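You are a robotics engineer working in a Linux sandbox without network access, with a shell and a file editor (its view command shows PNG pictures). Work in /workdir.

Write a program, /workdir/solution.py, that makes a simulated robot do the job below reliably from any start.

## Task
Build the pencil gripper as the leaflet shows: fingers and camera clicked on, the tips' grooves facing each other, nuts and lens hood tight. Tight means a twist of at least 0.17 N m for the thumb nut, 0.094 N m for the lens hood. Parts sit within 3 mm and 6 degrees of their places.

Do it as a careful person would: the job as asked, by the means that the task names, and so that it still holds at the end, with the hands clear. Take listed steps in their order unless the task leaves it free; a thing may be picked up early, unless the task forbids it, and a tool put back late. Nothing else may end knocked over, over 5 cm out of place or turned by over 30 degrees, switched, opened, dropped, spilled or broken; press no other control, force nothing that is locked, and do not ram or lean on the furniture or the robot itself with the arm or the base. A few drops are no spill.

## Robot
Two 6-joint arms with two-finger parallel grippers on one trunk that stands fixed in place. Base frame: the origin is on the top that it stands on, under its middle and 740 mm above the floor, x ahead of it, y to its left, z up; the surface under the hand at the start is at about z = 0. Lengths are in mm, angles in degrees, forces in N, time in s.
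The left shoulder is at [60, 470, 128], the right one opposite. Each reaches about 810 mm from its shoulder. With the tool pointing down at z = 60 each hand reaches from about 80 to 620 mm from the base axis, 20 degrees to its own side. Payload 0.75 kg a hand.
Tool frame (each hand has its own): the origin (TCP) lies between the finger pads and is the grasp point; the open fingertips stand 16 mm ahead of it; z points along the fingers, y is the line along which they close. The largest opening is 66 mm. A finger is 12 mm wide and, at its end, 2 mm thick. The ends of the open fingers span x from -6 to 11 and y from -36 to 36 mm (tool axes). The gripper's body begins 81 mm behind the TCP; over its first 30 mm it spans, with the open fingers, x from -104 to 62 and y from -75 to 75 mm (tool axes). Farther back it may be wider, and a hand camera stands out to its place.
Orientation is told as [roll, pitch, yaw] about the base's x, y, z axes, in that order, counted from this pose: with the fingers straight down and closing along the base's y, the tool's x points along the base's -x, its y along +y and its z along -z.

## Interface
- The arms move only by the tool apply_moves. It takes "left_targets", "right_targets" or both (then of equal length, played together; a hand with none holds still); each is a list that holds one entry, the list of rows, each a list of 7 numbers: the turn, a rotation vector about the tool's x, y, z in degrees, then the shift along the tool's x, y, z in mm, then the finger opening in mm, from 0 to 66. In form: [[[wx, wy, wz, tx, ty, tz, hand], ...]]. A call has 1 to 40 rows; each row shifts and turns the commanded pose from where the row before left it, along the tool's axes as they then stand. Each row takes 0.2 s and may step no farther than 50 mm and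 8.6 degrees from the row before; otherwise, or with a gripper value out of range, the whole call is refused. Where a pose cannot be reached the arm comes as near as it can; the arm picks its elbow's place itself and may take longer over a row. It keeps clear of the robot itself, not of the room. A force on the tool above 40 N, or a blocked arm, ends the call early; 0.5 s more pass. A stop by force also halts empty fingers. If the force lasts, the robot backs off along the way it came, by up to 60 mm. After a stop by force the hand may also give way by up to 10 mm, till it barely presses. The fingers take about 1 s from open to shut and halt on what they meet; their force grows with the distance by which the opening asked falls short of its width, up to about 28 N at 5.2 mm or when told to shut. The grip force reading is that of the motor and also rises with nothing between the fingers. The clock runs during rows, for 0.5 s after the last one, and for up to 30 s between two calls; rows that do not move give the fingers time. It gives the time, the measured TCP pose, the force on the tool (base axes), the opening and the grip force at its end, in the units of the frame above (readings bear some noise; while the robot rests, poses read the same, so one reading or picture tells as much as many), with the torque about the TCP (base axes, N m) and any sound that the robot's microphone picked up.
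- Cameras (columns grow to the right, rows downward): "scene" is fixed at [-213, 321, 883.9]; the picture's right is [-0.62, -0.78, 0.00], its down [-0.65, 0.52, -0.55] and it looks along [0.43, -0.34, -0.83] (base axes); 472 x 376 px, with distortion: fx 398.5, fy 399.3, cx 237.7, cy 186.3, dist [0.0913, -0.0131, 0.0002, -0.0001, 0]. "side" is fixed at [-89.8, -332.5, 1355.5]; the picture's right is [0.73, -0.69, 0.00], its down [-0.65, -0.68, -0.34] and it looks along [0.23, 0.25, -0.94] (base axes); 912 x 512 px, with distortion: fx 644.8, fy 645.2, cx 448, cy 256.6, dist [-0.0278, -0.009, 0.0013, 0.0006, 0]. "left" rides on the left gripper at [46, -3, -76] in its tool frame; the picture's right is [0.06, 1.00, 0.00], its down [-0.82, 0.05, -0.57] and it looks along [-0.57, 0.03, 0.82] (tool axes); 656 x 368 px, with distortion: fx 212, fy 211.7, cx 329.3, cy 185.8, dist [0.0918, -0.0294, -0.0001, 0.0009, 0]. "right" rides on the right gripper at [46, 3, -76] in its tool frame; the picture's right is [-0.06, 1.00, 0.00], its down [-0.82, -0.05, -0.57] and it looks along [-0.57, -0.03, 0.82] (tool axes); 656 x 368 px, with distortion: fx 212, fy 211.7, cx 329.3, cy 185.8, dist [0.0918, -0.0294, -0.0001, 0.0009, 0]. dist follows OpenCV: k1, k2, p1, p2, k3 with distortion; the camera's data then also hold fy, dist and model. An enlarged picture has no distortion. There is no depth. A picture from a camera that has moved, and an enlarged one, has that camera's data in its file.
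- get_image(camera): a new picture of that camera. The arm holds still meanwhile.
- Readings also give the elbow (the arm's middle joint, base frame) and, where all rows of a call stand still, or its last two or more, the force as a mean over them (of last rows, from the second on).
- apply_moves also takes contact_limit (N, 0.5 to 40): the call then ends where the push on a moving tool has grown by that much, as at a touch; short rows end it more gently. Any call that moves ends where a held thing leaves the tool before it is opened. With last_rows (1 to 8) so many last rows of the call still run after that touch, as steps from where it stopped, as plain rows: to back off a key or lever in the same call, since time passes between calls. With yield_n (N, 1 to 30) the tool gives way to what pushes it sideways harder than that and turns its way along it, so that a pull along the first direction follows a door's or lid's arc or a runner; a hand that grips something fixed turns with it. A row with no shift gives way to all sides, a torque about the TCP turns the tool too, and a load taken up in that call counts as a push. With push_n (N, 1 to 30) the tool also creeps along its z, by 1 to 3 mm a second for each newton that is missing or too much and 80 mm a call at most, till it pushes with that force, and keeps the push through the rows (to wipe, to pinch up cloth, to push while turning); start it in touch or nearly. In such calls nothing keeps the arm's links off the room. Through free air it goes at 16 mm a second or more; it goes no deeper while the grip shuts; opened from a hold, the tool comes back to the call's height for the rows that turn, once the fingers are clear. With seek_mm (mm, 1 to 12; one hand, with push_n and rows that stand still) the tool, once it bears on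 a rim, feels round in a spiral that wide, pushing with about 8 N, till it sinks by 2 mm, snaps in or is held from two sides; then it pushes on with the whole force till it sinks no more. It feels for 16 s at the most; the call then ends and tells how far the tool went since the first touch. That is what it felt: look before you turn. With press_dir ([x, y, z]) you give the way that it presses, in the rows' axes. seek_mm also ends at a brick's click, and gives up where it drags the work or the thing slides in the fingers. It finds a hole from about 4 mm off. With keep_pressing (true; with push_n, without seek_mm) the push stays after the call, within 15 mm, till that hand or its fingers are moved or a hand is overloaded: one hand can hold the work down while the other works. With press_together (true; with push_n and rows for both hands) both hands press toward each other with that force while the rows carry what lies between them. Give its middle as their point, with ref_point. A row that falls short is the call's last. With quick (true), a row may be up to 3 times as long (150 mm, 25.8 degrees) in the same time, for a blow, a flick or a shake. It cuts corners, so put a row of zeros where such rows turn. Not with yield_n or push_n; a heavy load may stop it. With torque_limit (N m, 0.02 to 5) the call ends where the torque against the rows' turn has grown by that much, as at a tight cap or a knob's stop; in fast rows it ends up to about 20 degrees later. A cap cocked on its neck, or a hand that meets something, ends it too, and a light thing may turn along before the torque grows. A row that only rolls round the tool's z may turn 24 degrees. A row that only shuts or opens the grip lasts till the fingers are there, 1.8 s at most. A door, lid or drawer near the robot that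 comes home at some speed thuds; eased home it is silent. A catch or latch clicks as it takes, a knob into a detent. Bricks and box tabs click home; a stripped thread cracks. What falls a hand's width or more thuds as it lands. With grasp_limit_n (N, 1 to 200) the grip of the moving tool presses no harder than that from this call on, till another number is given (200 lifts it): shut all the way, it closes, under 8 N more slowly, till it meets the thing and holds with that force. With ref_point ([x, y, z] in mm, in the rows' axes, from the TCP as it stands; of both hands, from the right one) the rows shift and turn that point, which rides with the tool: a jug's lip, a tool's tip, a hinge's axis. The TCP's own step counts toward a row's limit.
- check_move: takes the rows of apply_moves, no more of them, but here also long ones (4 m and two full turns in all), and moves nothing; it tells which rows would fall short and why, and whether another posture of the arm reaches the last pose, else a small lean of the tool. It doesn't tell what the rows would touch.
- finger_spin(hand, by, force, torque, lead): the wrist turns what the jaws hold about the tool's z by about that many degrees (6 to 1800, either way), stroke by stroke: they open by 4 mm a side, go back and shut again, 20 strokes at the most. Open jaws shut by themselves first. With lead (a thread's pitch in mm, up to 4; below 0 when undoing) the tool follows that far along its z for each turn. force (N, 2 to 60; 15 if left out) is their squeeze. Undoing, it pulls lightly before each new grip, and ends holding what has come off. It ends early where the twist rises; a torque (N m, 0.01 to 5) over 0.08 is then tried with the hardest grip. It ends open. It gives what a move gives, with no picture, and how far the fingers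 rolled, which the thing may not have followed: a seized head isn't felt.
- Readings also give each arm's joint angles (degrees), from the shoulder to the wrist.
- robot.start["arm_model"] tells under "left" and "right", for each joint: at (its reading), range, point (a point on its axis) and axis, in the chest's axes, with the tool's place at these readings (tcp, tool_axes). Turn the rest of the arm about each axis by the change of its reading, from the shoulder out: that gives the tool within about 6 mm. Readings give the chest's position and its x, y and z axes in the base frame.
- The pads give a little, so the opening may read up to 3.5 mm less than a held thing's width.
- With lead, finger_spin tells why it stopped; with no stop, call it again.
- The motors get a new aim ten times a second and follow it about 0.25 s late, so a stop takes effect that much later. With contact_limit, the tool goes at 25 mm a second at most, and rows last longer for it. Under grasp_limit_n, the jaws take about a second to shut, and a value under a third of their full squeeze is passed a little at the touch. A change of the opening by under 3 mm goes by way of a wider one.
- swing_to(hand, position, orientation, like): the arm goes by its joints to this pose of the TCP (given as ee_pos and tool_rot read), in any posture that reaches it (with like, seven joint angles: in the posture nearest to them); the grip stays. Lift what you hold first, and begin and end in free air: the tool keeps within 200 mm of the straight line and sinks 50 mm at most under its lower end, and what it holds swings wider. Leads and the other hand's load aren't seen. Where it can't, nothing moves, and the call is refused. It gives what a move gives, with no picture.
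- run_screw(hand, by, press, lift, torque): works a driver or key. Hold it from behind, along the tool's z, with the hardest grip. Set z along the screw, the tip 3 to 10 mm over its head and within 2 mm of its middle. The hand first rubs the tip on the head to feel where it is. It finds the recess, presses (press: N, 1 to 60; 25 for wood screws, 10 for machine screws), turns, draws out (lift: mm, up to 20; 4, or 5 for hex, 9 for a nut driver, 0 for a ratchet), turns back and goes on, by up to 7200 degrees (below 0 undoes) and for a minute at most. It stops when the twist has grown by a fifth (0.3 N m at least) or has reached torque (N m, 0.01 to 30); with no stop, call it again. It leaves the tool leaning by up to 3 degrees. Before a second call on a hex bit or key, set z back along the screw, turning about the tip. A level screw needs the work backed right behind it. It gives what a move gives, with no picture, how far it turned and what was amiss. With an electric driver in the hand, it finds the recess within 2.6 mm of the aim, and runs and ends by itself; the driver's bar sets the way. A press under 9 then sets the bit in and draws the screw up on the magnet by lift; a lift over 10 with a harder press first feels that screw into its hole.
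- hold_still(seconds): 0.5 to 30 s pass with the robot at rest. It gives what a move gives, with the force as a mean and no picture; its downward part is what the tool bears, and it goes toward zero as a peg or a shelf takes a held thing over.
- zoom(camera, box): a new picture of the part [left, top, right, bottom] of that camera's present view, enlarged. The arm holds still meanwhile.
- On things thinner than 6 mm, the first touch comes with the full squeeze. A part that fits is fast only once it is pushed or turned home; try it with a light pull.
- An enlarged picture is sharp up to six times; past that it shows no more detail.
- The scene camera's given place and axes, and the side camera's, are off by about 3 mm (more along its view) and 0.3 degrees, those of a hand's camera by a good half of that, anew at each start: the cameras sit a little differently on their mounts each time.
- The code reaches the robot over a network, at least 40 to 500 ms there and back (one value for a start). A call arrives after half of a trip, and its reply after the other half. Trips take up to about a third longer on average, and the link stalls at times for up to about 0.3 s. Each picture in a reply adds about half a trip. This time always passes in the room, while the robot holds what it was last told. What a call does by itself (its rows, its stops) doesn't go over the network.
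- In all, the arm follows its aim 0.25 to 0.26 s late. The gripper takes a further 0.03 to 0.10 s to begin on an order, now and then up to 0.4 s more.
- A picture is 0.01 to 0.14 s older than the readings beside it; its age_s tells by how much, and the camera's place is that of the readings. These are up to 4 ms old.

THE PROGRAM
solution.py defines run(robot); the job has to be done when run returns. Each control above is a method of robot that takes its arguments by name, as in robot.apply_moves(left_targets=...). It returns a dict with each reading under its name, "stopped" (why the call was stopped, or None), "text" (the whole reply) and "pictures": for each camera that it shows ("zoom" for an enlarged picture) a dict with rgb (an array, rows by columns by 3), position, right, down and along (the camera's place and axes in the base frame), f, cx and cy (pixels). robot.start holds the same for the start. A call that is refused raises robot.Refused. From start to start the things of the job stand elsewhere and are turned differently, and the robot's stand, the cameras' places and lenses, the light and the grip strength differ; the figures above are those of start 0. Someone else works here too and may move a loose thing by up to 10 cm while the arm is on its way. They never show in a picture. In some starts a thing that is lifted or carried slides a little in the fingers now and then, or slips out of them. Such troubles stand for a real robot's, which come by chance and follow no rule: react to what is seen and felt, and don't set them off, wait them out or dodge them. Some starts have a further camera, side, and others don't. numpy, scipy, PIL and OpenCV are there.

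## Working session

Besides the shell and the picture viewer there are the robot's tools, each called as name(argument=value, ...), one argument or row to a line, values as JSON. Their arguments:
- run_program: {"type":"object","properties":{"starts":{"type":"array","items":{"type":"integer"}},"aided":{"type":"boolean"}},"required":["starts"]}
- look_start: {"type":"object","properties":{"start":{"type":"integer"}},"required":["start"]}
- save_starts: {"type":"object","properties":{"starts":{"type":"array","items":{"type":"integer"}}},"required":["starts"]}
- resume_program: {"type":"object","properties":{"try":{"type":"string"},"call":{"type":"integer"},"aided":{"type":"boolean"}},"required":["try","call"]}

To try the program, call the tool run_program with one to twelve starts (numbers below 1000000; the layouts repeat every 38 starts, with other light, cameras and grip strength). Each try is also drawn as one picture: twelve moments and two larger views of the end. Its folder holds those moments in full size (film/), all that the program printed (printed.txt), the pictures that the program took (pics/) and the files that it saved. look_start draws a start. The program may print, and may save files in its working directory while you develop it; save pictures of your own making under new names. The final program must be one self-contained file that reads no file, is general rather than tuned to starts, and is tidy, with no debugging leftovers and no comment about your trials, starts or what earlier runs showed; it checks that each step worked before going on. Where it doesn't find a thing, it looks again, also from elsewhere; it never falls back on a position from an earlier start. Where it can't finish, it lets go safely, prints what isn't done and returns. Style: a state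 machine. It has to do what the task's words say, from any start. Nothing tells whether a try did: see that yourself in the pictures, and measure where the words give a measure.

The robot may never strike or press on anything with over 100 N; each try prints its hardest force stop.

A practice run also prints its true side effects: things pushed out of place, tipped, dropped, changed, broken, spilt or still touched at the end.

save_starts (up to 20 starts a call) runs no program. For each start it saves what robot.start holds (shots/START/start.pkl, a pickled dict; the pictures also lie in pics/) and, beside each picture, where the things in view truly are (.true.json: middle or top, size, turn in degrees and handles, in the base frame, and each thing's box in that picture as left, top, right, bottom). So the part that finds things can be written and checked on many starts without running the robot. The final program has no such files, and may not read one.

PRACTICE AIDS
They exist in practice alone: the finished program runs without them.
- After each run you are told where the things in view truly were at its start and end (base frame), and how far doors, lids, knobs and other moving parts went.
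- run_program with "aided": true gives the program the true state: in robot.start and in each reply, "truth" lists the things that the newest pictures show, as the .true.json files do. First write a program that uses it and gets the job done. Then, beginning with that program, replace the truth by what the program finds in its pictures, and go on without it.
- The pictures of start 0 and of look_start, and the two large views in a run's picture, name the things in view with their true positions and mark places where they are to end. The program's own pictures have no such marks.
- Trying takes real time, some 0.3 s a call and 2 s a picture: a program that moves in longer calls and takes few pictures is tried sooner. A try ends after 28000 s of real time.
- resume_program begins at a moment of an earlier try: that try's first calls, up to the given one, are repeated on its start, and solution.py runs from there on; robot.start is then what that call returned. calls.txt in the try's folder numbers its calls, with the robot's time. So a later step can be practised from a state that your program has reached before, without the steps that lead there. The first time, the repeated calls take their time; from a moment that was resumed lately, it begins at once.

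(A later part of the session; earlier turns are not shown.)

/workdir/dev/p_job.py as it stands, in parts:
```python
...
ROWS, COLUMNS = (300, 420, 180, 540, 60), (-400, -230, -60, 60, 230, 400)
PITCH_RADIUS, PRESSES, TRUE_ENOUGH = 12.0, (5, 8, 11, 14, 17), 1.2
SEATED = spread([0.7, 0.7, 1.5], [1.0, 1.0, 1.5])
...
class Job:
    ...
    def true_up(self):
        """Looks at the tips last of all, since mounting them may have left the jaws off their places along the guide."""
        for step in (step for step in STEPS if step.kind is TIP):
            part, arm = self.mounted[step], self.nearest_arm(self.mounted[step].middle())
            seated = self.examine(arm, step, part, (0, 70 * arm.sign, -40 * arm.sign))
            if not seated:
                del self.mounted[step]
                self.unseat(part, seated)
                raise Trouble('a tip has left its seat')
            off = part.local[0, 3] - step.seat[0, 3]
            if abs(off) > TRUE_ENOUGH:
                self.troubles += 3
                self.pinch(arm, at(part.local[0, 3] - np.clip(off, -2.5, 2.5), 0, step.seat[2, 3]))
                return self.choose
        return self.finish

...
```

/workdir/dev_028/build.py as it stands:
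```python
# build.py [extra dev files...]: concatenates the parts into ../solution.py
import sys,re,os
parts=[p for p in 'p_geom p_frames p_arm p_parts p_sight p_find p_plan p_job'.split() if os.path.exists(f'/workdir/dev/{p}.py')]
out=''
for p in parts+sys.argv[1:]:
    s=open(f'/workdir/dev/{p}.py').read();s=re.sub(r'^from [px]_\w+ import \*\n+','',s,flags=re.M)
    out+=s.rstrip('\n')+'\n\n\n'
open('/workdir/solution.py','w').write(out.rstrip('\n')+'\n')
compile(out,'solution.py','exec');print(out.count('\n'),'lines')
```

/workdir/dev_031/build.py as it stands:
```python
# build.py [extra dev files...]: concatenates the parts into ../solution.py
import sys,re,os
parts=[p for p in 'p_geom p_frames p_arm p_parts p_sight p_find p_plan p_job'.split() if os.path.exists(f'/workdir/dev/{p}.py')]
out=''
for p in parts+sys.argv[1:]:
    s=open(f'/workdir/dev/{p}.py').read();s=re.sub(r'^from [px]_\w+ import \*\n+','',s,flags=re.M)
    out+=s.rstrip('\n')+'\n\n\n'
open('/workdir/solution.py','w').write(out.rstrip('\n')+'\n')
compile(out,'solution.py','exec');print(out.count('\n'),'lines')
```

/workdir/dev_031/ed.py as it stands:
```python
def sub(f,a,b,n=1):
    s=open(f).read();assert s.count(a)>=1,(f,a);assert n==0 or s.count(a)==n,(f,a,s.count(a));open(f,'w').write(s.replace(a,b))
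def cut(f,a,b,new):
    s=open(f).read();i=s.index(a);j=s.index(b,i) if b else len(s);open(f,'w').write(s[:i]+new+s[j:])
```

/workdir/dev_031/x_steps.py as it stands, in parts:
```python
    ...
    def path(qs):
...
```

```bash
cd /workdir/dev; sed -n '/== tighten/,/^\[1274\]/p' ../runs/035_start47/trace.txt | grep -v swing | cut -c1-200; grep -vE 'swing|fit ' ../runs/036_start32/trace.txt | sed -n '/== run_down 18/,/== tighten/p' | grep -E 'torque_limit' | cut -c1-150 | head -40
```

```text
[1113] == tighten 18 cpu 8
[1114]      apply r 1 [376.2   4.2 109.8] lag [-0.04 -0.78 -1.85  0.12  0.81  0.05] F [ 8.7 11.   7. ]  Mz 0.0 w 20.6 g 33.1 
[1115]      apply r 3 [376.5   4.4 110.6] lag [-0.04 -1.67  0.03  0.14 -0.33  0.06] F [-5.9 -8.7 -3. ]  Mz -0.05 w 29.5 g 0.0 
[1116]      apply r 3 [376.3   5.6 114.4] lag [-0.04 -1.69  0.83 -0.08 -0.61 -0.05] F [4.9 6.  2.4]  Mz -0.01 w 29.5 g 0.1 
[1117]      apply r 3 [375.5   2.8 112.6] lag [-0.01 -1.58  0.24 -0.04 -0.2   0.14] F [ 0.1 -0.2 -0.5]  Mz 0.02 w 29.5 g 0.1 
[1118]      apply r 1 [376.1   2.2 112.7] lag [ 0.02 -1.57 -0.08  0.22 -0.2   0.02] F [-1.3 -0.9 -1.2]  Mz 0.0 w 29.5 g 0.1 
[1119]      apply r 3 [376.1   2.3 112.8] lag [ 0.01 -1.56 -0.07  0.23 -0.2   0.05] F [-0.2 -0.5 -0.4]  Mz 0.04 w 29.5 g 0.0 
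[1120]      apply r 3 [375.4   3.  112.8] lag [ 0.02 -1.7   0.21 -0.07 -0.32 -0.04] F [-0.2  0.  -0. ]  Mz 0.01 w 20.4 g 32.9 
[1121]      apply r 1 [375.4   3.9 112.5] lag [-0.02  0.09  0.24 -0.07 -0.11 -0.05] F [0.3 1.9 8.1]  Mz 0.03 w 20.2 g 32.9 
[1122]      apply r 2 [375.9   4.5 112.4] lag [-0.02 -0.17  0.71 -0.07 -0.21  0.41] F [-1.5 -2.6  8.2]  Mz 0.04 w 20.2 g 33.1 
[1123]      apply r 2 [375.7   4.2 112.1] lag [-0.02  0.17  0.01 -0.07  0.15  0.22] F [ 2.   2.5 10.8]  Mz 0.07 w 20.2 g 32.8 
[1124]      apply r 2 [375.7   4.4 112.2] lag [-0.04  0.    0.34 -0.05 -0.01  0.49] F [-0.4  0.3  9.5]  Mz 0.03 w 20.2 g 32.6 
[1125]      apply r 2 [375.2   3.5 111.7] lag [-0.03  1.07 -1.85 -0.05  1.12  0.54] F [ 7.6 11.7 17.4]  Mz 0.01 w 20.2 g 33.2 
[1126]      apply r 2 [375.3   4.1 112.1] lag [-0.07  0.57 -0.78  0.01  0.57  0.32] F [-2.6 -3.2  7.6]  Mz 0.06 w 20.2 g 32.9 
[1127]      apply r 2 [375.2   4.  112.1] lag [-0.08  0.61 -0.85  0.02  0.59  0.44] F [-1.4 -1.1  8.3]  Mz 0.03 w 20.2 g 32.6 
[1128]      apply r 2 [375.    3.8 111.9] lag [-0.09  0.9  -1.46  0.01  0.89  0.45] F [ 3.4  4.8 12.1]  Mz 0.03 w 20.2 g 32.7 
[1129]      apply r 2 [375.3   4.4 112.3] lag [-0.1   0.38 -0.38  0.04  0.37  0.52] F [-2.6 -4.8  5.5]  Mz 0.05 w 20.2 g 33.2 
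[1130]      apply r 2 [375.3   4.4 112.2] lag [-0.1   0.38 -0.38  0.03  0.37  0.53] F [-4.3 -4.2  5.7]  Mz 0.04 w 20.2 g 33.0 
[1131]      apply r 2 [375.3   4.5 112.2] lag [-0.1   0.34 -0.31  0.02  0.35  0.2 ] F [-2.8 -4.8  5.4]  Mz 0.08 w 20.1 g 33.0 
[1132]      apply r 2 [375.3   4.5 112.1] lag [-0.11  0.3  -0.25  0.03  0.31  0.56] F [-2.7 -4.1  5.6]  Mz 0.06 w 20.2 g 32.4 
[1133]      apply r 2 [375.3   4.5 112.1] lag [-0.11  0.26 -0.19  0.05  0.28  0.57] F [-3.4 -5.7  5.9]  Mz 0.05 w 20.2 g 33.3 
[1134]      apply r 2 [375.2   4.4 111.9] lag [-0.11  0.5  -0.69  0.03  0.55  0.3 ] F [-1.3 -0.6  8.7]  Mz 0.05 w 20.2 g 33.3 
[1135]      apply r 2 [375.3   4.4 111.9] lag [-0.11  0.4  -0.49  0.04  0.44  0.49] F [-2.  -0.9  7.8]  Mz 0.03 w 20.1 g 33.2 
[1136]      apply r 2 [375.3   4.6 112. ] lag [-0.15  0.31 -0.29  0.13  0.34  0.43] F [-2.1 -3.6  7.1]  Mz 0.06 w 20.1 g 32.6 
[1137]      apply r 2 [375.6   5.4 112.3] lag [-0.13 -0.88  2.09  0.01 -0.92  0.42] F [-0.6 -0.2  8.4]  Mz 0.01 w 20.1 g 32.9 
[1138]      apply r 2 [375.4   5.1 112.1] lag [-0.13 -0.45  1.23  0.01 -0.5   0.6 ] F [1.  2.9 9.7]  Mz 0.04 w 20.1 g 33.0 
[1139]      apply r 2 [375.2   4.6 111.7] lag [-0.12  0.31 -0.35  0.01  0.39  0.31] F [ 4.3  7.  13.3]  Mz 0.02 w 20.1 g 33.1 
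[1140]      apply r 2 [375.5   4.9 111.9] lag [-0.12  0.08  0.12  0.02  0.18  0.5 ] F [1.6 1.6 9.8]  Mz 0.04 w 20.1 g 33.3 
[1141]      apply r 2 [375.7   5.1 112.1] lag [-0.11 -0.29  0.89  0.04 -0.22  0.44] F [-2.1 -3.   6.1]  Mz 0.1 w 20.1 g 32.8 
[1142]      apply r 2 [375.9   5.2 112.2] lag [-0.1  -0.35  1.04  0.04 -0.27  0.55] F [-2.4 -2.9  7.4]  Mz 0.08 w 20.1 g 32.8 
[1142] == run_down 18 cpu 8
[1143]      apply r 1 [377.1   7.  118.4] lag [-0.11 -0.66  0.43  0.02  0.7   0.42] F [ 9.3 15.1 12.2]  Mz 0.05 w 20.1 g 32.5 
[1144]      apply r 3 [375.3   3.2 112.3] lag [-0.05 -0.85 -0.38  0.04  0.08  0.23] F [ -7.2 -10.3  -2.8]  Mz 0.0 w 30.1 g 0.0 
[1145]      apply r 4 [376.3   4.6 116.2] lag [-0.04 -2.19  3.02  0.06 -1.6  -0.25] F [-3.  -2.8 -0.2]  Mz -0.01 w 30.1 g 0.0 
[1146]      apply r 3 [377.5   4.5 117.4] lag [ 0.02 -1.87  1.73  0.12 -0.81  0.13] F [-1.6 -2.2  0.1]  Mz 0.0 w 30.1 g 0.1 
[1147]      apply r 3 [376.    3.6 115.8] lag [ 0.01 -3.    3.8   0.12 -2.17  0.  ] F [-1.5 -1.8  0.5]  Mz 0.0 w 30.1 g 0.1 
[1148]      apply r 3 [376.    3.5 110.8] lag [-0.   -0.15 -0.14  0.06 -0.07  0.07] F [-1.6 -2.1  4.3]  Mz -0.02 w 30.1 g 0.0 
[1149]      apply r 1 [376.3   4.5 118.1] lag [-0.01 -1.68  1.77 -0.01 -0.94  0.02] F [-4.1 -5.1 -0.8]  Mz 0.02 w 30.1 g 0.0 
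[1150]      apply r 3 [375.9   4.  111.5] lag [-0.02 -2.78  2.65 -0.   -1.57 -0.  ] F [-0.1 -0.3  0.7]  Mz 0.0 w 30.1 g 0.1 
[1151]      apply r 3 [375.7   5.5 110.4] lag [-0.13 -0.81 -1.48  0.03  1.1  -0.06] F [4.7 6.8 4.4]  Mz 0.01 w 20.8 g 33.5 
[1152]      apply r 1 [375.9   5.7 110.6] lag [-0.14  0.07 -1.38  0.08  1.13  0.01] F [-2.3 -2.9  4.6]  Mz 0.0 w 20.8 g 33.2 
[1153]      apply r 7 [375.5   5.4 110.6] lag [-0.13  1.28 -3.76  0.01  2.45 54.42] F [-4.5 -6.4 -3.3]  Mz -0.01 w 20.8 g 33.1 {'torque_limit': 0.08} stopped in row 3 (right hand): the torque grew by 
[1154] == tighten 18 cpu 8
[1155]      apply r 1 [375.3   4.9 110.8] lag [-0.01 -1.3  -1.23  0.11  0.45  0.03] F [-0.4 -0.1  0.3]  Mz -0.05 w 20.8 g 32.7 
[1156]      apply r 3 [375.5   5.2 111.3] lag [-0.01 -1.54 -0.67  0.12  0.21  0.03] F [-2.1 -2.7 -2.2]  Mz 0.03 w 29.8 g 0.1 
[1157]      apply r 2 [376.4   6.6 115.7] lag [-0.02 -2.18  1.46  0.13 -0.68 -0.06] F [3.4 4.2 1.8]  Mz -0.04 w 29.8 g 0.1 
[1158]      apply r 3 [373.8   2.7 110.2] lag [-0.02  0.15 -3.27 -0.33  2.01  0.04] F [3.5 6.2 4.6]  Mz 0.03 w 30.0 g 0.6 
[1159]      apply r 3 [375.8   3.9 113. ] lag [-0.1  -2.49 -1.13  0.11  0.34 -0.1 ] F [ 9.  13.6  1.4]  Mz -0.04 w 29.8 g 0.0 
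[1160]      apply r 1 [375.7   3.7 112.6] lag [ 0.   -1.43 -0.14  0.05  0.03  0.02] F [5.4 7.7 2.4]  Mz 0.0 w 29.8 g 0.1 
[1161]      apply r 3 [375.6   3.6 112.4] lag [-0.01 -1.41 -0.22  0.07  0.04  0.02] F [5.  7.3 1.8]  Mz 0.04 w 29.8 g 0.1 
[1162]      apply r 3 [375.4   3.8 112.6] lag [-0.03 -1.58  0.13  0.05 -0.17  0.05] F [1.5 1.7 0.4]  Mz 0.01 w 20.7 g 33.3 
[1163]      apply r 1 [374.8   2.9 112.2] lag [-0.04  1.81 -3.25  0.06  1.86  0.02] F [ 1.4  1.8 10.9]  Mz 0.0 w 20.6 g 33.0 
[1164]      apply r 2 [374.8   3.2 112.2] lag [-0.05  1.31 -2.26  0.06  1.24  0.11] F [ 3.2  3.4 11.7]  Mz 0.07 w 20.6 g 33.0 
[1165]      apply r 2 [374.9   3.5 112. ] lag [-0.06  1.13 -1.96  0.07  1.13  0.02] F [-2.3 -3.   7.8]  Mz 0.02 w 20.6 g 32.7 
[1166]      apply r 2 [375.    3.5 112.1] lag [-0.05  0.98 -1.65  0.06  0.9   0.28] F [-1.5 -1.9  8. ]  Mz 0.05 w 20.6 g 33.0 
[1167]      apply r 2 [375.    3.6 112.1] lag [-0.05  0.83 -1.36  0.06  0.74  0.4 ] F [-3.  -3.   7.4]  Mz 0.03 w 20.6 g 33.2 
[1168]      apply r 2 [374.9   3.6 111.9] lag [-0.06  0.96 -1.66  0.03  0.92  0.28] F [ 1.8  3.5 11.3]  Mz 0.0 w 20.6 g 32.7 
[1169]      apply r 2 [375.2   3.9 112.1] lag [-0.05  0.67 -1.05  0.04  0.61  0.31] F [-6.  -9.7  4.3]  Mz 0.06 w 20.6 g 33.3 
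[1170]      apply r 2 [375.6   4.1 113. ] lag [-0.03  0.66 -0.86  0.06  0.6   0.31] F [ 6.   9.1 16.3]  Mz 0.06 w 20.6 g 32.8 
[1171]      apply r 2 [375.3   3.9 111.8] lag [-0.02  0.71 -1.17 -0.03  0.73  0.16] F [ 5.5  7.6 15.7]  Mz 0.03 w 20.6 g 32.8 
[1172]      apply r 2 [375.4   4.  111.9] lag [-0.02  0.43 -0.63 -0.02  0.37  0.36] F [ 3.1  5.1 12. ]  Mz 0.04 w 20.6 g 32.8 
[1173]      apply r 2 [375.8   4.8 112.1] lag [-0.02 -0.83  1.87 -0.03 -1.05  0.24] F [ 4.1  5.6 13.3]  Mz 0.04 w 20.6 g 32.5 
[1174]      apply r 2 [375.6   4.2 111.8] lag [-0.01  0.33 -0.45 -0.03  0.34  0.39] F [ 7.7 11.3 16.6]  Mz 0.04 w 20.6 g 32.7 
[1175]      apply r 2 [375.9   4.7 114.4] lag [-0.01  0.81 -0.89 -0.05  0.8   0.46] F [ 7.5 11.8 17.1]  Mz 0.07 w 20.6 g 32.7 
[1176]      apply r 2 [375.6   3.8 112. ] lag [ 0.05  0.35 -0.45 -0.13  0.23  0.5 ] F [-0.9 -2.3  7.5]  Mz 0.04 w 20.6 g 33.3 
[1177]      apply r 2 [376.    4.5 114.2] lag [ 0.04  0.5  -0.31 -0.13  0.35  0.42] F [ 4.2  6.8 16.7]  Mz 0.04 w 20.6 g 32.7 
[1178]      apply r 2 [375.8   4.  111.7] lag [ 0.05  0.33 -0.46 -0.14  0.32  0.17] F [ 4.9  7.6 14.5]  Mz 0.07 w 20.6 g 32.9 
[1179]      apply r 2 [376.2   5.1 113.7] lag [ 0.03 -0.46  1.46 -0.15 -0.65  0.38] F [ 7.3 10.  16.6]  Mz 0.04 w 20.6 g 33.2 
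[1180]      apply r 2 [376.6   5.  112.1] lag [ 0.04 -1.28  2.74 -0.07 -1.46  0.29] F [-4.  -5.2  5.2]  Mz 0.05 w 20.6 g 32.8 
[1181]      apply r 2 [375.7   4.3 111.8] lag [ 0.    0.06  0.06 -0.06  0.03  0.13] F [ 2.9  4.9 14.7]  Mz 0.06 w 20.6 g 32.8 
[1182]      apply r 2 [375.9   4.5 112.2] lag [ 0.   -0.18  0.63 -0.06 -0.28  0.42] F [-1.  -1.1  7.7]  Mz 0.04 w 20.6 g 32.8 
[1183]      apply r 2 [376.3   4.9 112.1] lag [ 0.02 -1.17  2.53 -0.07 -1.38  0.35] F [-4.7 -6.7  5.1]  Mz 0.08 w 20.6 g 33.2 
[1184]      apply r 2 [376.2   4.5 111.9] lag [ 0.06 -0.88  1.92 -0.15 -1.09  0.78] F [-0.3 -0.3  8.2]  Mz 0.11 w 20.6 g 33.5 
[1185]      apply r 1 [376.5   4.7 112. ] lag [ 0.04 -1.76  2.45 -0.05 -1.36  0.65] F [-1.7 -4.2  3.6]  Mz 0.13 w 20.6 g 33.0 
[1186]      apply r 3 [376.6   3.4 111.6] lag [ 0.05 -0.88  0.66  0.16 -0.46  0.06] F [-3.7 -6.8  1. ]  Mz 0.02 w 29.5 g 0.0 
[1187]      apply r 4 [382.1   1.1 110.2] lag [ 0.54 -0.56 -0.25  0.45  0.51 -0.45] F [7.4 6.6 7.7]  Mz -0.15 w 29.5 g 0.3 
[1188]      apply r 3 [376.    2.4 111.1] lag [ 0.04 -3.4   0.65  0.17 -0.4  -0.11] F [ 4.7  6.  -1.3]  Mz 0.02 w 29.5 g 0.0 
[1189]      apply r 1 [375.5   1.3 109.6] lag [ 0.01 -1.06 -1.28  0.11  0.41 -0.01] F [-4.8 -8.4 -3.6]  Mz 0.01 w 29.5 g 0.0 
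[1190]      apply r 3 [375.8   2.1 112.9] lag [-0.02 -1.09 -0.57  0.11  0.13  0.01] F [-2.5 -4.1 -1.4]  Mz 0.01 w 29.5 g 0.1 
[1191]      apply r 3 [375.5   1.9 112.7] lag [-0.03 -0.89 -0.98  0.09  0.31  0.01] F [1.6 2.  1. ]  Mz 0.0 w 20.4 g 33.2 
[1192]      apply r 1 [375.3   2.2 112.2] lag [-0.03  0.55 -1.95  0.    1.04 -0.  ] F [ 6.6 12.3 12.3]  Mz -0.02 w 20.4 g 32.8 
[1193]      apply r 2 [374.9   2.5 112. ] lag [-0.08  0.43 -1.76 -0.    0.93  0.17] F [ 6.7 10.5 10.4]  Mz -0.03 w 20.2 g 32.9 
[1194]      apply r 2 [375.   3. 112.] lag [-0.1   0.19 -1.28  0.01  0.73  0.2 ] F [-1.  -1.3  3.7]  Mz 0.06 w 20.2 g 33.2 
[1195]      apply r 2 [375.    2.8 111.9] lag [-0.1   0.29 -1.49  0.02  0.82  0.25] F [2.1 3.9 6.2]  Mz 0.03 w 20.2 g 33.0 
[1196]      apply r 2 [375.1   3.2 112.3] lag [-0.11 -0.04 -0.8   0.    0.44  0.39] F [-5.3 -7.2  1. ]  Mz 0.04 w 20.2 g 33.1 
[1197]      apply r 2 [375.    3.2 112.1] lag [-0.12  0.09 -1.09  0.02  0.62  0.58] F [-1.9 -0.5  3.9]  Mz 0.03 w 20.2 g 32.7 
[1198]      apply r 2 [375.1   3.4 112.1] lag [-0.12 -0.08 -0.75  0.01  0.45  0.23] F [-3.7 -5.   1.6]  Mz 0.04 w 20.2 g 33.4 
[1199]      apply r 2 [375.1   3.5 112.1] lag [-0.12 -0.18 -0.56 -0.    0.34  0.53] F [-5.3 -8.2  0.1]  Mz 0.03 w 20.2 g 33.1 
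[1200]      apply r 2 [375.2   3.6 112.3] lag [-0.12 -0.27 -0.35  0.01  0.24  0.29] F [-5.6 -8.2  0. ]  Mz 0.06 w 20.2 g 32.7 
[1201]      apply r 2 [375.3   3.9 112.3] lag [-0.13 -0.57  0.24 -0.   -0.07  0.51] F [-10.1 -11.5  -0.4]  Mz 0.03 w 20.2 g 32.9 
[1202]      apply r 2 [375.2   3.8 112.2] lag [-0.12 -0.38 -0.15 -0.01  0.15  0.17] F [-5.2 -5.4  0.7]  Mz 0.01 w 20.1 g 32.9 
[1203]      apply r 2 [375.1   4.3 112.1] lag [-0.17 -0.72  0.5  -0.01 -0.19  0.58] F [ -8.7 -11.2  -0.2]  Mz 0.05 w 20.1 g 33.6 
[1204]      apply r 2 [375.3   4.4 113.3] lag [-0.15 -0.41  0.12 -0.01  0.12  0.29] F [2.3 4.  6.5]  Mz 0.03 w 20.1 g 33.2 
[1205]      apply r 2 [375.2   4.4 112.3] lag [-0.16 -1.03  1.15 -0.   -0.58  0.54] F [-4.6 -5.2  0.3]  Mz 0.0 w 20.1 g 33.2 
[1206]      apply r 2 [374.9   3.7 111.9] lag [-0.14 -0.2  -0.56 -0.02  0.35  0.46] F [3.  6.7 9.1]  Mz 0.01 w 20.1 g 32.4 
[1207]      apply r 2 [374.9   3.6 111.9] lag [-0.15 -0.05 -0.85  0.    0.53  0.42] F [4.  8.6 8.9]  Mz 0.05 w 20.1 g 33.1 
[1208]      apply r 2 [374.9   3.9 112. ] lag [-0.17 -0.29 -0.35  0.02  0.26  0.44] F [-0.5  1.1  4.1]  Mz 0.01 w 20.1 g 33.5 
[1209]      apply r 2 [374.9   4.  112. ] lag [-0.17 -0.33 -0.28  0.01  0.23  0.31] F [-1.2 -0.9  4.1]  Mz 0.04 w 20.1 g 33.2 
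[1210]      apply r 2 [374.8   3.8 111.8] lag [-0.17 -0.06 -0.84  0.    0.56  0.23] F [4.2 8.  8.6]  Mz 0.04 w 20.1 g 33.3 
[1211]      apply r 2 [374.9   4.  111.8] lag [-0.17 -0.1  -0.76 -0.    0.56  0.11] F [2.4 6.  7.7]  Mz 0.03 w 20.1 g 33.2 
[1212]      apply r 2 [374.9   3.8 111.7] lag [-0.16  0.04 -1.06  0.01  0.73  0.38] F [ 6.5 11.4 10.1]  Mz 0.07 w 20.1 g 33.2 
[1213]      apply r 2 [375.1   3.8 111.8] lag [-0.14  0.1  -1.17 -0.02  0.83  0.68] F [ 6.3 10.   9.6]  Mz 0.06 w 20.1 g 33.4 
[1213] == run_down 18 cpu 9
[1214]      apply r 1 [375.2   4.5 111.9] lag [-0.14 -2.09 -0.18 -0.09  0.33  0.57] F [ 0.2  1.1 -3.3]  Mz 0.05 w 20.1 g 33.3 
[1215]      apply r 3 [375.1   2.8 112.4] lag [-0.12 -2.36  0.47  0.1  -0.53  0.26] F [-2.8 -4.  -3.5]  Mz 0.0 w 30.1 g 0.0 
[1216]      apply r 4 [376.    3.5 116.1] lag [-0.08 -2.49  1.43  0.1  -0.86 -0.44] F [ 2.   3.6 -0.5]  Mz 0.0 w 30.1 g 0.0 
[1217]      apply r 3 [375.3   2.5 109.9] lag [-0.01  0.98 -2.66  0.07  1.36  0.12] F [-0.8 -1.7  3.8]  Mz 0.01 w 30.1 g 0.3 
[1218]      apply r 3 [376.4   4.  109.8] lag [-0.01 -3.04 -0.64  0.13  0.41 -0.02] F [ 7.6 10.8  1.8]  Mz -0.03 w 30.1 g 0.0 
[1219]      apply r 3 [375.8   3.1 110.6] lag [ 0.01 -2.68 -1.14  0.01  0.79 -0.02] F [11.7 17.3  2.4]  Mz -0.02 w 30.1 g 0.1 
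[1220]      apply r 1 [375.7   2.5 109.8] lag [ 0.03 -1.32 -0.28  0.05  0.13 -0.  ] F [5.7 7.4 3.1]  Mz 0.04 w 30.1 g 0.1 
[1221]      apply r 3 [375.9   2.5 109.7] lag [ 0.05 -1.32 -0.3   0.06  0.19  0.  ] F [5.7 8.5 4.6]  Mz -0.02 w 30.1 g 0.1 
[1222]      apply r 3 [376.    2.7 110. ] lag [ 0.04 -1.4  -0.09  0.06  0.09  0.  ] F [1.3 1.9 2.2]  Mz -0.02 w 20.7 g 33.3 
[1223]      apply r 1 [376.1   3.  109.6] lag [ 0.03  0.64 -0.78  0.06  0.69 -0.01] F [ 6.  10.3 16.6]  Mz 0.03 w 20.7 g 33.3 
[1224]      apply r 7 [376.5   3.5 110.1] lag [ 0.04  0.05  0.43  0.04 -0.01 38.72] F [-2.8 -5.1 -0.4]  Mz -0.05 w 20.7 g 33.1 {'torque_limit': 0.08} stopped in row 3 (right hand): the torque grew by 
[1225] == tighten 18 cpu 9
[1226]      apply r 1 [376.3   3.3 110.1] lag [ 0.   -1.62 -0.07  0.04  0.06  0.18] F [-0.1 -0.6 -0.8]  Mz -0.02 w 20.7 g 33.0 
[1227]      apply r 3 [375.5   2.6 109. ] lag [ 0.   -0.84 -1.78 -0.05  0.99  0.18] F [3.4 5.4 2.5]  Mz 0.0 w 30.0 g 0.2 
[1228]      apply r 2 [375.7   2.7 110.1] lag [ 0.01 -1.22 -0.86 -0.03  0.39 -0.14] F [-6.2 -8.6 -3.5]  Mz 0.01 w 30.0 g 0.2 
[1229]      apply r 3 [376.1   2.4 111.4] lag [ 0.04 -2.79 -0.51  0.1   0.16 -0.  ] F [ 8.4 12.   0.5]  Mz -0.03 w 30.0 g 0.0 
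[1230]      apply r 1 [375.7   1.4 109.6] lag [ 0.02 -1.15 -0.74  0.06  0.37 -0.01] F [ 7.5 11.1  4.3]  Mz -0.04 w 30.0 g 0.1 
[1231]      apply r 3 [375.9   1.4 109.6] lag [ 0.04 -1.16 -0.74  0.06  0.39 -0.  ] F [6.  9.4 4.4]  Mz -0.03 w 30.0 g 0.2 
[1232]      apply r 3 [376.3   1.7 110.5] lag [ 0.06 -1.44 -0.02  0.04 -0.01  0.07] F [-3.7 -4.4  1. ]  Mz -0.06 w 20.6 g 33.3 
[1233]      apply r 1 [376.    2.3 109.6] lag [ 0.04  0.63 -0.82 -0.07  0.68  0.09] F [ 3.9  8.5 14.8]  Mz -0.05 w 20.6 g 33.6 
[1234]      apply r 2 [375.7   2.5 109.7] lag [ 0.01  0.5  -0.54 -0.08  0.49  0.44] F [-1.  -1.4  7.2]  Mz 0.02 w 20.2 g 33.2 
[1235]      apply r 2 [375.7   2.5 109.6] lag [ 0.01  0.49 -0.54 -0.08  0.48  0.24] F [-0.8 -0.3  9.5]  Mz 0.03 w 20.2 g 33.1 
[1236]      apply r 2 [375.6   2.5 109.6] lag [-0.    0.52 -0.61 -0.07  0.51  0.33] F [ 1.7  4.1 10.9]  Mz 0.07 w 20.2 g 32.8 
[1237]      apply r 2 [375.4   2.6 109.5] lag [-0.03  0.52 -0.61 -0.04  0.5   0.57] F [ 1.9  3.6 11.1]  Mz 0.04 w 20.2 g 32.9 
[1238]      apply r 2 [375.4   2.7 109.6] lag [-0.04  0.54 -0.64 -0.04  0.55  0.67] F [ 2.3  3.1 11.5]  Mz 0.05 w 20.2 g 33.1 
[1239]      apply r 2 [375.5   3.  109.8] lag [-0.05  0.33 -0.2  -0.04  0.32  0.12] F [ -8.3 -11.8   3.5]  Mz 0.07 w 20.2 g 33.1 
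[1240]      apply r 2 [375.4   3.  109.8] lag [-0.05  0.4  -0.33 -0.05  0.39  0.22] F [-4. -6.  6.]  Mz 0.1 w 20.2 g 32.8 
[1241]      apply r 2 [375.5   3.  109.7] lag [-0.08  0.39 -0.33  0.03  0.4   0.68] F [-3.9 -5.   5.7]  Mz 0.07 w 20.2 g 33.1 
[1242]      apply r 2 [375.5   3.1 109.6] lag [-0.09  0.34 -0.24  0.03  0.35  0.68] F [-2.4 -4.   5.9]  Mz 0.06 w 20.2 g 33.1 
[1243]      apply r 2 [375.5   3.2 109.7] lag [-0.09  0.19  0.04  0.04  0.16  0.65] F [-1.3 -1.2  7.1]  Mz 0.11 w 20.2 g 33.4 
[1244]      apply r 2 [375.3   3.3 109.7] lag [-0.11  0.2   0.05  0.02  0.16  0.86] F [-2.  -2.8  6.7]  Mz 0.1 w 20.2 g 33.0 
[1245]      apply r 2 [375.3   3.5 109.8] lag [-0.13  0.13  0.18  0.06  0.1   0.45] F [-3.6 -3.1  6.6]  Mz 0.12 w 20.2 g 32.8 
[1246]      apply r 2 [375.1   3.1 109.5] lag [-0.15  0.32 -0.22  0.12  0.29  0.9 ] F [ 9.3 13.8 16. ]  Mz 0.21 w 20.2 g 33.4 
[1247]      apply r 2 [375.2   3.2 109.6] lag [-0.16  0.26 -0.09  0.14  0.22  1.  ] F [ 6.4  9.7 13.6]  Mz 0.17 w 20.2 g 33.2 
[1248]      apply r 2 [375.3   3.5 109.8] lag [-0.16  0.19  0.06  0.14  0.19  1.06] F [-0.3  1.8  9.3]  Mz 0.16 w 20.2 g 33.1 
[1248] == secure 18 cpu 9
[1248] == release 18 cpu 9
[1249]      apply r 3 [375.2   3.4 109.7] lag [-0.    0.14 -0.03  0.04  0.11  0.18] F [ 2.6  3.2 10.8]  Mz 0.11 w 20.2 g 33.0 
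[1250]      apply r 3 [375.3   3.4 109.6] lag [ 0.01  0.18 -0.11  0.04  0.19  0.19] F [ 3.   4.4 10.7]  Mz -0.01 w 29.7 g 0.0 
[1251]      apply r 9 [376.1   3.  142.6] lag [ 0.05 -0.76 -1.06  0.16  0.56  0.02] F [-6.6 -9.4 -3.6]  Mz 0.01 w 30.3 g 0.0 
[1251] == verify 18 cpu 9
[1252]      apply r 3 [375.8   2.4 141.6] lag [ 0.07 -0.39 -1.95  0.15  0.99  0.03] F [2.4 3.9 2.3]  Mz -0.01 w 66.0 g 0.0 
[1254]   fit right base q 0.69 n 1884 f 617 moved [-0.5   0.35  0.17  0.03  0.11  0.02] 
[1254]   proof 0.72
[1254]   fit right lens hood q 0.75 n 782 f 617 moved [ 0.16 -0.23  1.86  0.1  -0.13  0.06] 
[1254]    MOUNTED lens hood [-0.4  -0.59  0.06  0.15 -0.1   0.21] base [327.52   2.54  -0.  ] -89.40
[1254]   calib right [ 0.22 -0.16 -0.2   0.95 -3.51  0.75] [-1.13 -1.59 -0.12  0.01  0.13  0.02] [-2.14 -1.52  4.2   0.01  0.17 -0.01] [-0.01  0.1  -0.08 -0.04 -0.02  0.  ]
[1254] == choose 19 cpu 10
[1254] == true_up 19 cpu 10
[1255]      apply r 40 [ 381.9 -421.6  291.3] lag [-3.32 -3.34  1.79  0.01  0.13  6.6 ] F [8.3 1.8 3.9]  Mz -0.01 w 66.0 g 0.1 
[1256]      apply r 5 [ 373.3 -439.6  291.1] lag [-0.38 -1.39 -0.36  0.06  0.15  0.02] F [8.3 1.2 3.6]  Mz 0.03 w 66.0 g 0.0 
[1258]      apply l 22 [309.   36.  251.4] lag [ 0.12 -0.33 -0.59 -0.39 -0.08  0.25] F [-4.4 11.2 -6.1]  Mz -0.05 w 66.0 g 0.0 
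[1260]   fit left base q 0.91 n 402 f 800 moved [ 0.48  0.38 -0.    0.05 -0.09 -0.02] 
[1260]   proof 0.79
[1260]   fit left grooved tip q 0.80 n 849 f 800 moved [ 5.7   0.06  0.35 -1.05  0.4  -0.29] 
[1260]    EXAMINED grooved tip True [ 0.45  1.18  0.02 -0.68  0.45 -0.21]
[1261]      apply l 22 [380.8 440.6 288. ] lag [ 0.03 -0.38 -0.22 -0.01  0.04 -0.13] F [-5.8  0.3 -4.4]  Mz 0.01 w 66.0 g 0.1 
[1263]      apply r 23 [307.1 -23.  243.4] lag [-0.06 -0.18 -0.91 -0.29  0.07 -0.04] F [ -4.4 -11.7  -6.2]  Mz 0.09 w 66.0 g 0.0 
[1265]   fit right base q 0.98 n 288 f 766 moved [ 0.58 -0.07  0.21 -0.   -0.09 -0.04] 
[1265]   proof 0.72
[1265]   fit right grooved tip q 0.75 n 842 f 766 moved [ 2.46  0.23  0.41  1.14  0.14 -0.68] 
[1265]    EXAMINED grooved tip True [ 4.25 -0.04  0.01  0.37  0.3  -0.55]
[1266]      apply r 19 [330.2 -13.2 183.8] lag [-0.14 -2.64 -0.21  0.05 -0.28  0.01] F [10.5 17.3  5. ]  Mz 0.01 w 25.3 g 0.2 
[1268]      apply r 5 [331.1 -11.6 173.3] lag [ 0.13 -3.2   0.96 -0.22 -0.87  0.07] F [ 9.5 16.7  5.1]  Mz -0.02 w 25.3 g 0.0 
[1269]      apply r 6 [332.2 -11.  157.3] lag [ 0.09 -3.44  0.96  0.08 -0.7  -0.01] F [ 9.8 17.5  4.2]  Mz 0.02 w 25.3 g 0.1 
[1270]      apply r 3 [330.2 -12.3 157.9] lag [-0.08 -1.56  0.06  0.12 -0.25 -0.04] F [-2.9 -5.4 -3.1]  Mz -0.02 w 25.3 g 0.1 
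[1271]      apply r 3 [330.5 -11.8 158.1] lag [-0.07 -1.54 -0.07  0.01 -0.62 -0.03] F [-3.7 -5.1 -2.5]  Mz 0.0 w 25.3 g 0.0 
[1272]      apply r 3 [331.  -11.2 158.4] lag [-0.06 -1.52 -0.03  0.   -0.41 -0.03] F [-0.2  0.  -0.2]  Mz 0.02 w 15.3 g 0.0 
[1273]      apply r 3 [331.3 -10.6 158.4] lag [-0.06 -1.52 -0.04 -0.   -0.21 -0.03] F [0.4 1.2 0.6]  Mz 0.04 w 25.3 g 0.1 
[1274]      apply r 9 [332.1  -9.8 200.1] lag [-0.07 -0.3  -0.68  0.09  0.25  0.12] F [ -8.2 -13.3  -5.9]  Mz 0.01 w 25.3 g 0.0 
[1036]      apply r 8 [370.6  -0.3 114.5] lag [ 0.09 -0.35  0.24  0.15 -0.27  0.29] F [ 8.7 12.8 14.1]  Mz 0.04 w 19.9 g 32.8 {'torque_limit': 0.08}
[1042]      apply r 8 [370.4   0.2 112.5] lag [ 0.05 -0.51  0.62  0.14 -0.44  0.23] F [ 3.1  5.1 12.2]  Mz 0.02 w 20.3 g 33.2 {'torque_limit': 0.08}
[1052]      apply r 8 [369.   -0.1 109.6] lag [-0.05 -0.51 -0.1   0.04 -0.13  0.3 ] F [-2.8 -5.8  2. ]  Mz 0.03 w 20.6 g 32.9 {'torque_limit': 0.08}
[1061]      apply r 8 [369.5   0.  115.8] lag [-0.02  0.   -0.16  0.18 -0.12  0.18] F [0.9 1.7 8.7]  Mz 0.04 w 19.9 g 32.5 {'torque_limit': 0.08}
[1067]      apply r 8 [369.9  -0.2 114.3] lag [ 0.03  0.15 -0.83  0.19  0.41  0.46] F [ 8.6 13.9 14.8]  Mz 0.04 w 19.9 g 33.0 {'torque_limit': 0.08}
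[1073]      apply r 8 [369.6   0.1 114.5] lag [ 0.03 -0.57  0.34  0.06 -0.45  0.39] F [-1.9 -4.5  3.9]  Mz 0.0 w 20.6 g 32.9 {'torque_limit': 0.08}
[1082]      apply r 8 [370.   -0.1 111.2] lag [ 0.01 -0.43  0.18  0.07 -0.23  0.16] F [-5.3 -7.8  2.8]  Mz 0.08 w 20.6 g 33.2 {'torque_limit': 0.08}
[1094]      apply r 8 [370.3  -2.1 109.1] lag [ 0.12  0.07 -0.92  0.18  0.42  0.46] F [ 6.9 11.9 14.4]  Mz -0.01 w 20.3 g 33.2 {'torque_limit': 0.08}
[1103]      apply r 8 [369.9  -1.1 111.1] lag [ 0.05 -0.11 -0.17  0.17 -0.06  0.59] F [ 0.8 -0.7  9.1]  Mz 0.07 w 19.9 g 32.9 {'torque_limit': 0.08}
[1115]      apply r 8 [369.3  -2.2 109.4] lag [ 0.05  0.08 -1.09  0.01  0.38  5.48] F [-6.3 -9.4 -0.2]  Mz 0.01 w 20.6 g 33.2 {'torque_limit': 0.08} s
[1155]      apply r 8 [370.5  -1.3 113.2] lag [ 0.1   0.08 -0.55  0.21  0.14  0.07] F [ 1.2  0.2 10.7]  Mz 0.03 w 19.9 g 32.6 {'torque_limit': 0.08}
[1161]      apply r 8 [369.9  -0.5 111.5] lag [ 0.01 -0.58  0.44  0.18 -0.55  0.44] F [-4.3 -5.9  6.9]  Mz 0.05 w 19.9 g 33.1 {'torque_limit': 0.08}
[1171]      apply r 8 [370.3  -0.7 111.6] lag [ 0.07 -0.39  0.26  0.24 -0.43  0.27] F [ -8.8 -15.9   0.9]  Mz 0.07 w 20.6 g 33.3 {'torque_limit': 0.08
[1180]      apply r 8 [369.9  -0.5 111.5] lag [ 0.02 -0.44  0.64  0.28 -0.62  0.34] F [ 7.4 12.1 15.6]  Mz 0.05 w 20.6 g 33.0 {'torque_limit': 0.08}
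[1190]      apply r 8 [369.8  -0.5 114.2] lag [ 0.06 -0.21  0.46  0.08 -0.42  0.56] F [ 1.5  1.9 10.7]  Mz 0.02 w 19.9 g 32.9 {'torque_limit': 0.08}
[1199]      apply r 8 [368.9  -0.7 109.3] lag [ 0.05 -0.45 -0.71 -0.03  0.15  2.49] F [ 8.7 14.7  9.6]  Mz 0.06 w 20.3 g 32.6 {'torque_limit': 0.08} s
```

```bash
cd /workdir/dev; cat > an_touch.py <<'E'
import sys,glob,re,os,numpy as np
for d in sorted(glob.glob('/workdir/runs/'+sys.argv[1])):
    st=None;out=[]
    for l in open(d+'/trace.txt'):
        m=re.match(r'\[(\d+)\] == (\w+) (\d+)',l)
        if m: st=(m[2],int(m[3]))
        m=re.match(r'\[(\d+)\]\s+apply (\w) (\d+) \[(.*?)\] lag \[(.*?)\] F \[(.*?)\](.*?)Mz (\S+) w (\S+) g (\S+)',l)
        if m and st and st[0] in('run_down','tighten','start_thread') and float(m[10])<5:
            lag=np.array(m[5].split(),float)
            if abs(lag[0])>.3 or abs(float(m[8]))>.11: out.append('%s:%d q1 %.2f Mz %s'%(m[1],st[1],lag[0],m[8]))
    print(os.path.basename(d),len(out),out[:12])
E
python an_touch.py '03[1-9]_*'
```

```text
031_start18 0 []
031_start32 0 []
031_start34 0 []
031_start40 0 []
031_start42 0 []
031_start45 0 []
031_start46 0 []
031_start47 0 []
031_start49 1 ['503:10 q1 -0.39 Mz 0.01']
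031_start50 0 []
031_start57 0 []
031_start59 0 []
032_start32 0 []
033_start40 0 []
034_start47 0 []
035_start47 1 ['1187:18 q1 0.54 Mz -0.15']
036_start32 0 []
```

```bash
cd /workdir/dev; export OMP_NUM_THREADS=1 OPENBLAS_NUM_THREADS=1
cat > e_.py <<'E'
from ed import *
sub('p_job.py','if abs(off) > TRUE_ENOUGH:','if abs(off) > TRUE_ENOUGH + 0.1 * self.troubles:')
sub('p_job.py','(5, 8, 11, 14, 17), 1.2','(5, 8, 11, 14, 17), 1.4')
E
python e_.py; python build.py x_debug; rm -rf ../dev_037; mkdir ../dev_037; cp p_*.py x_*.py ../dev_037
```

```text
2677 lines
```

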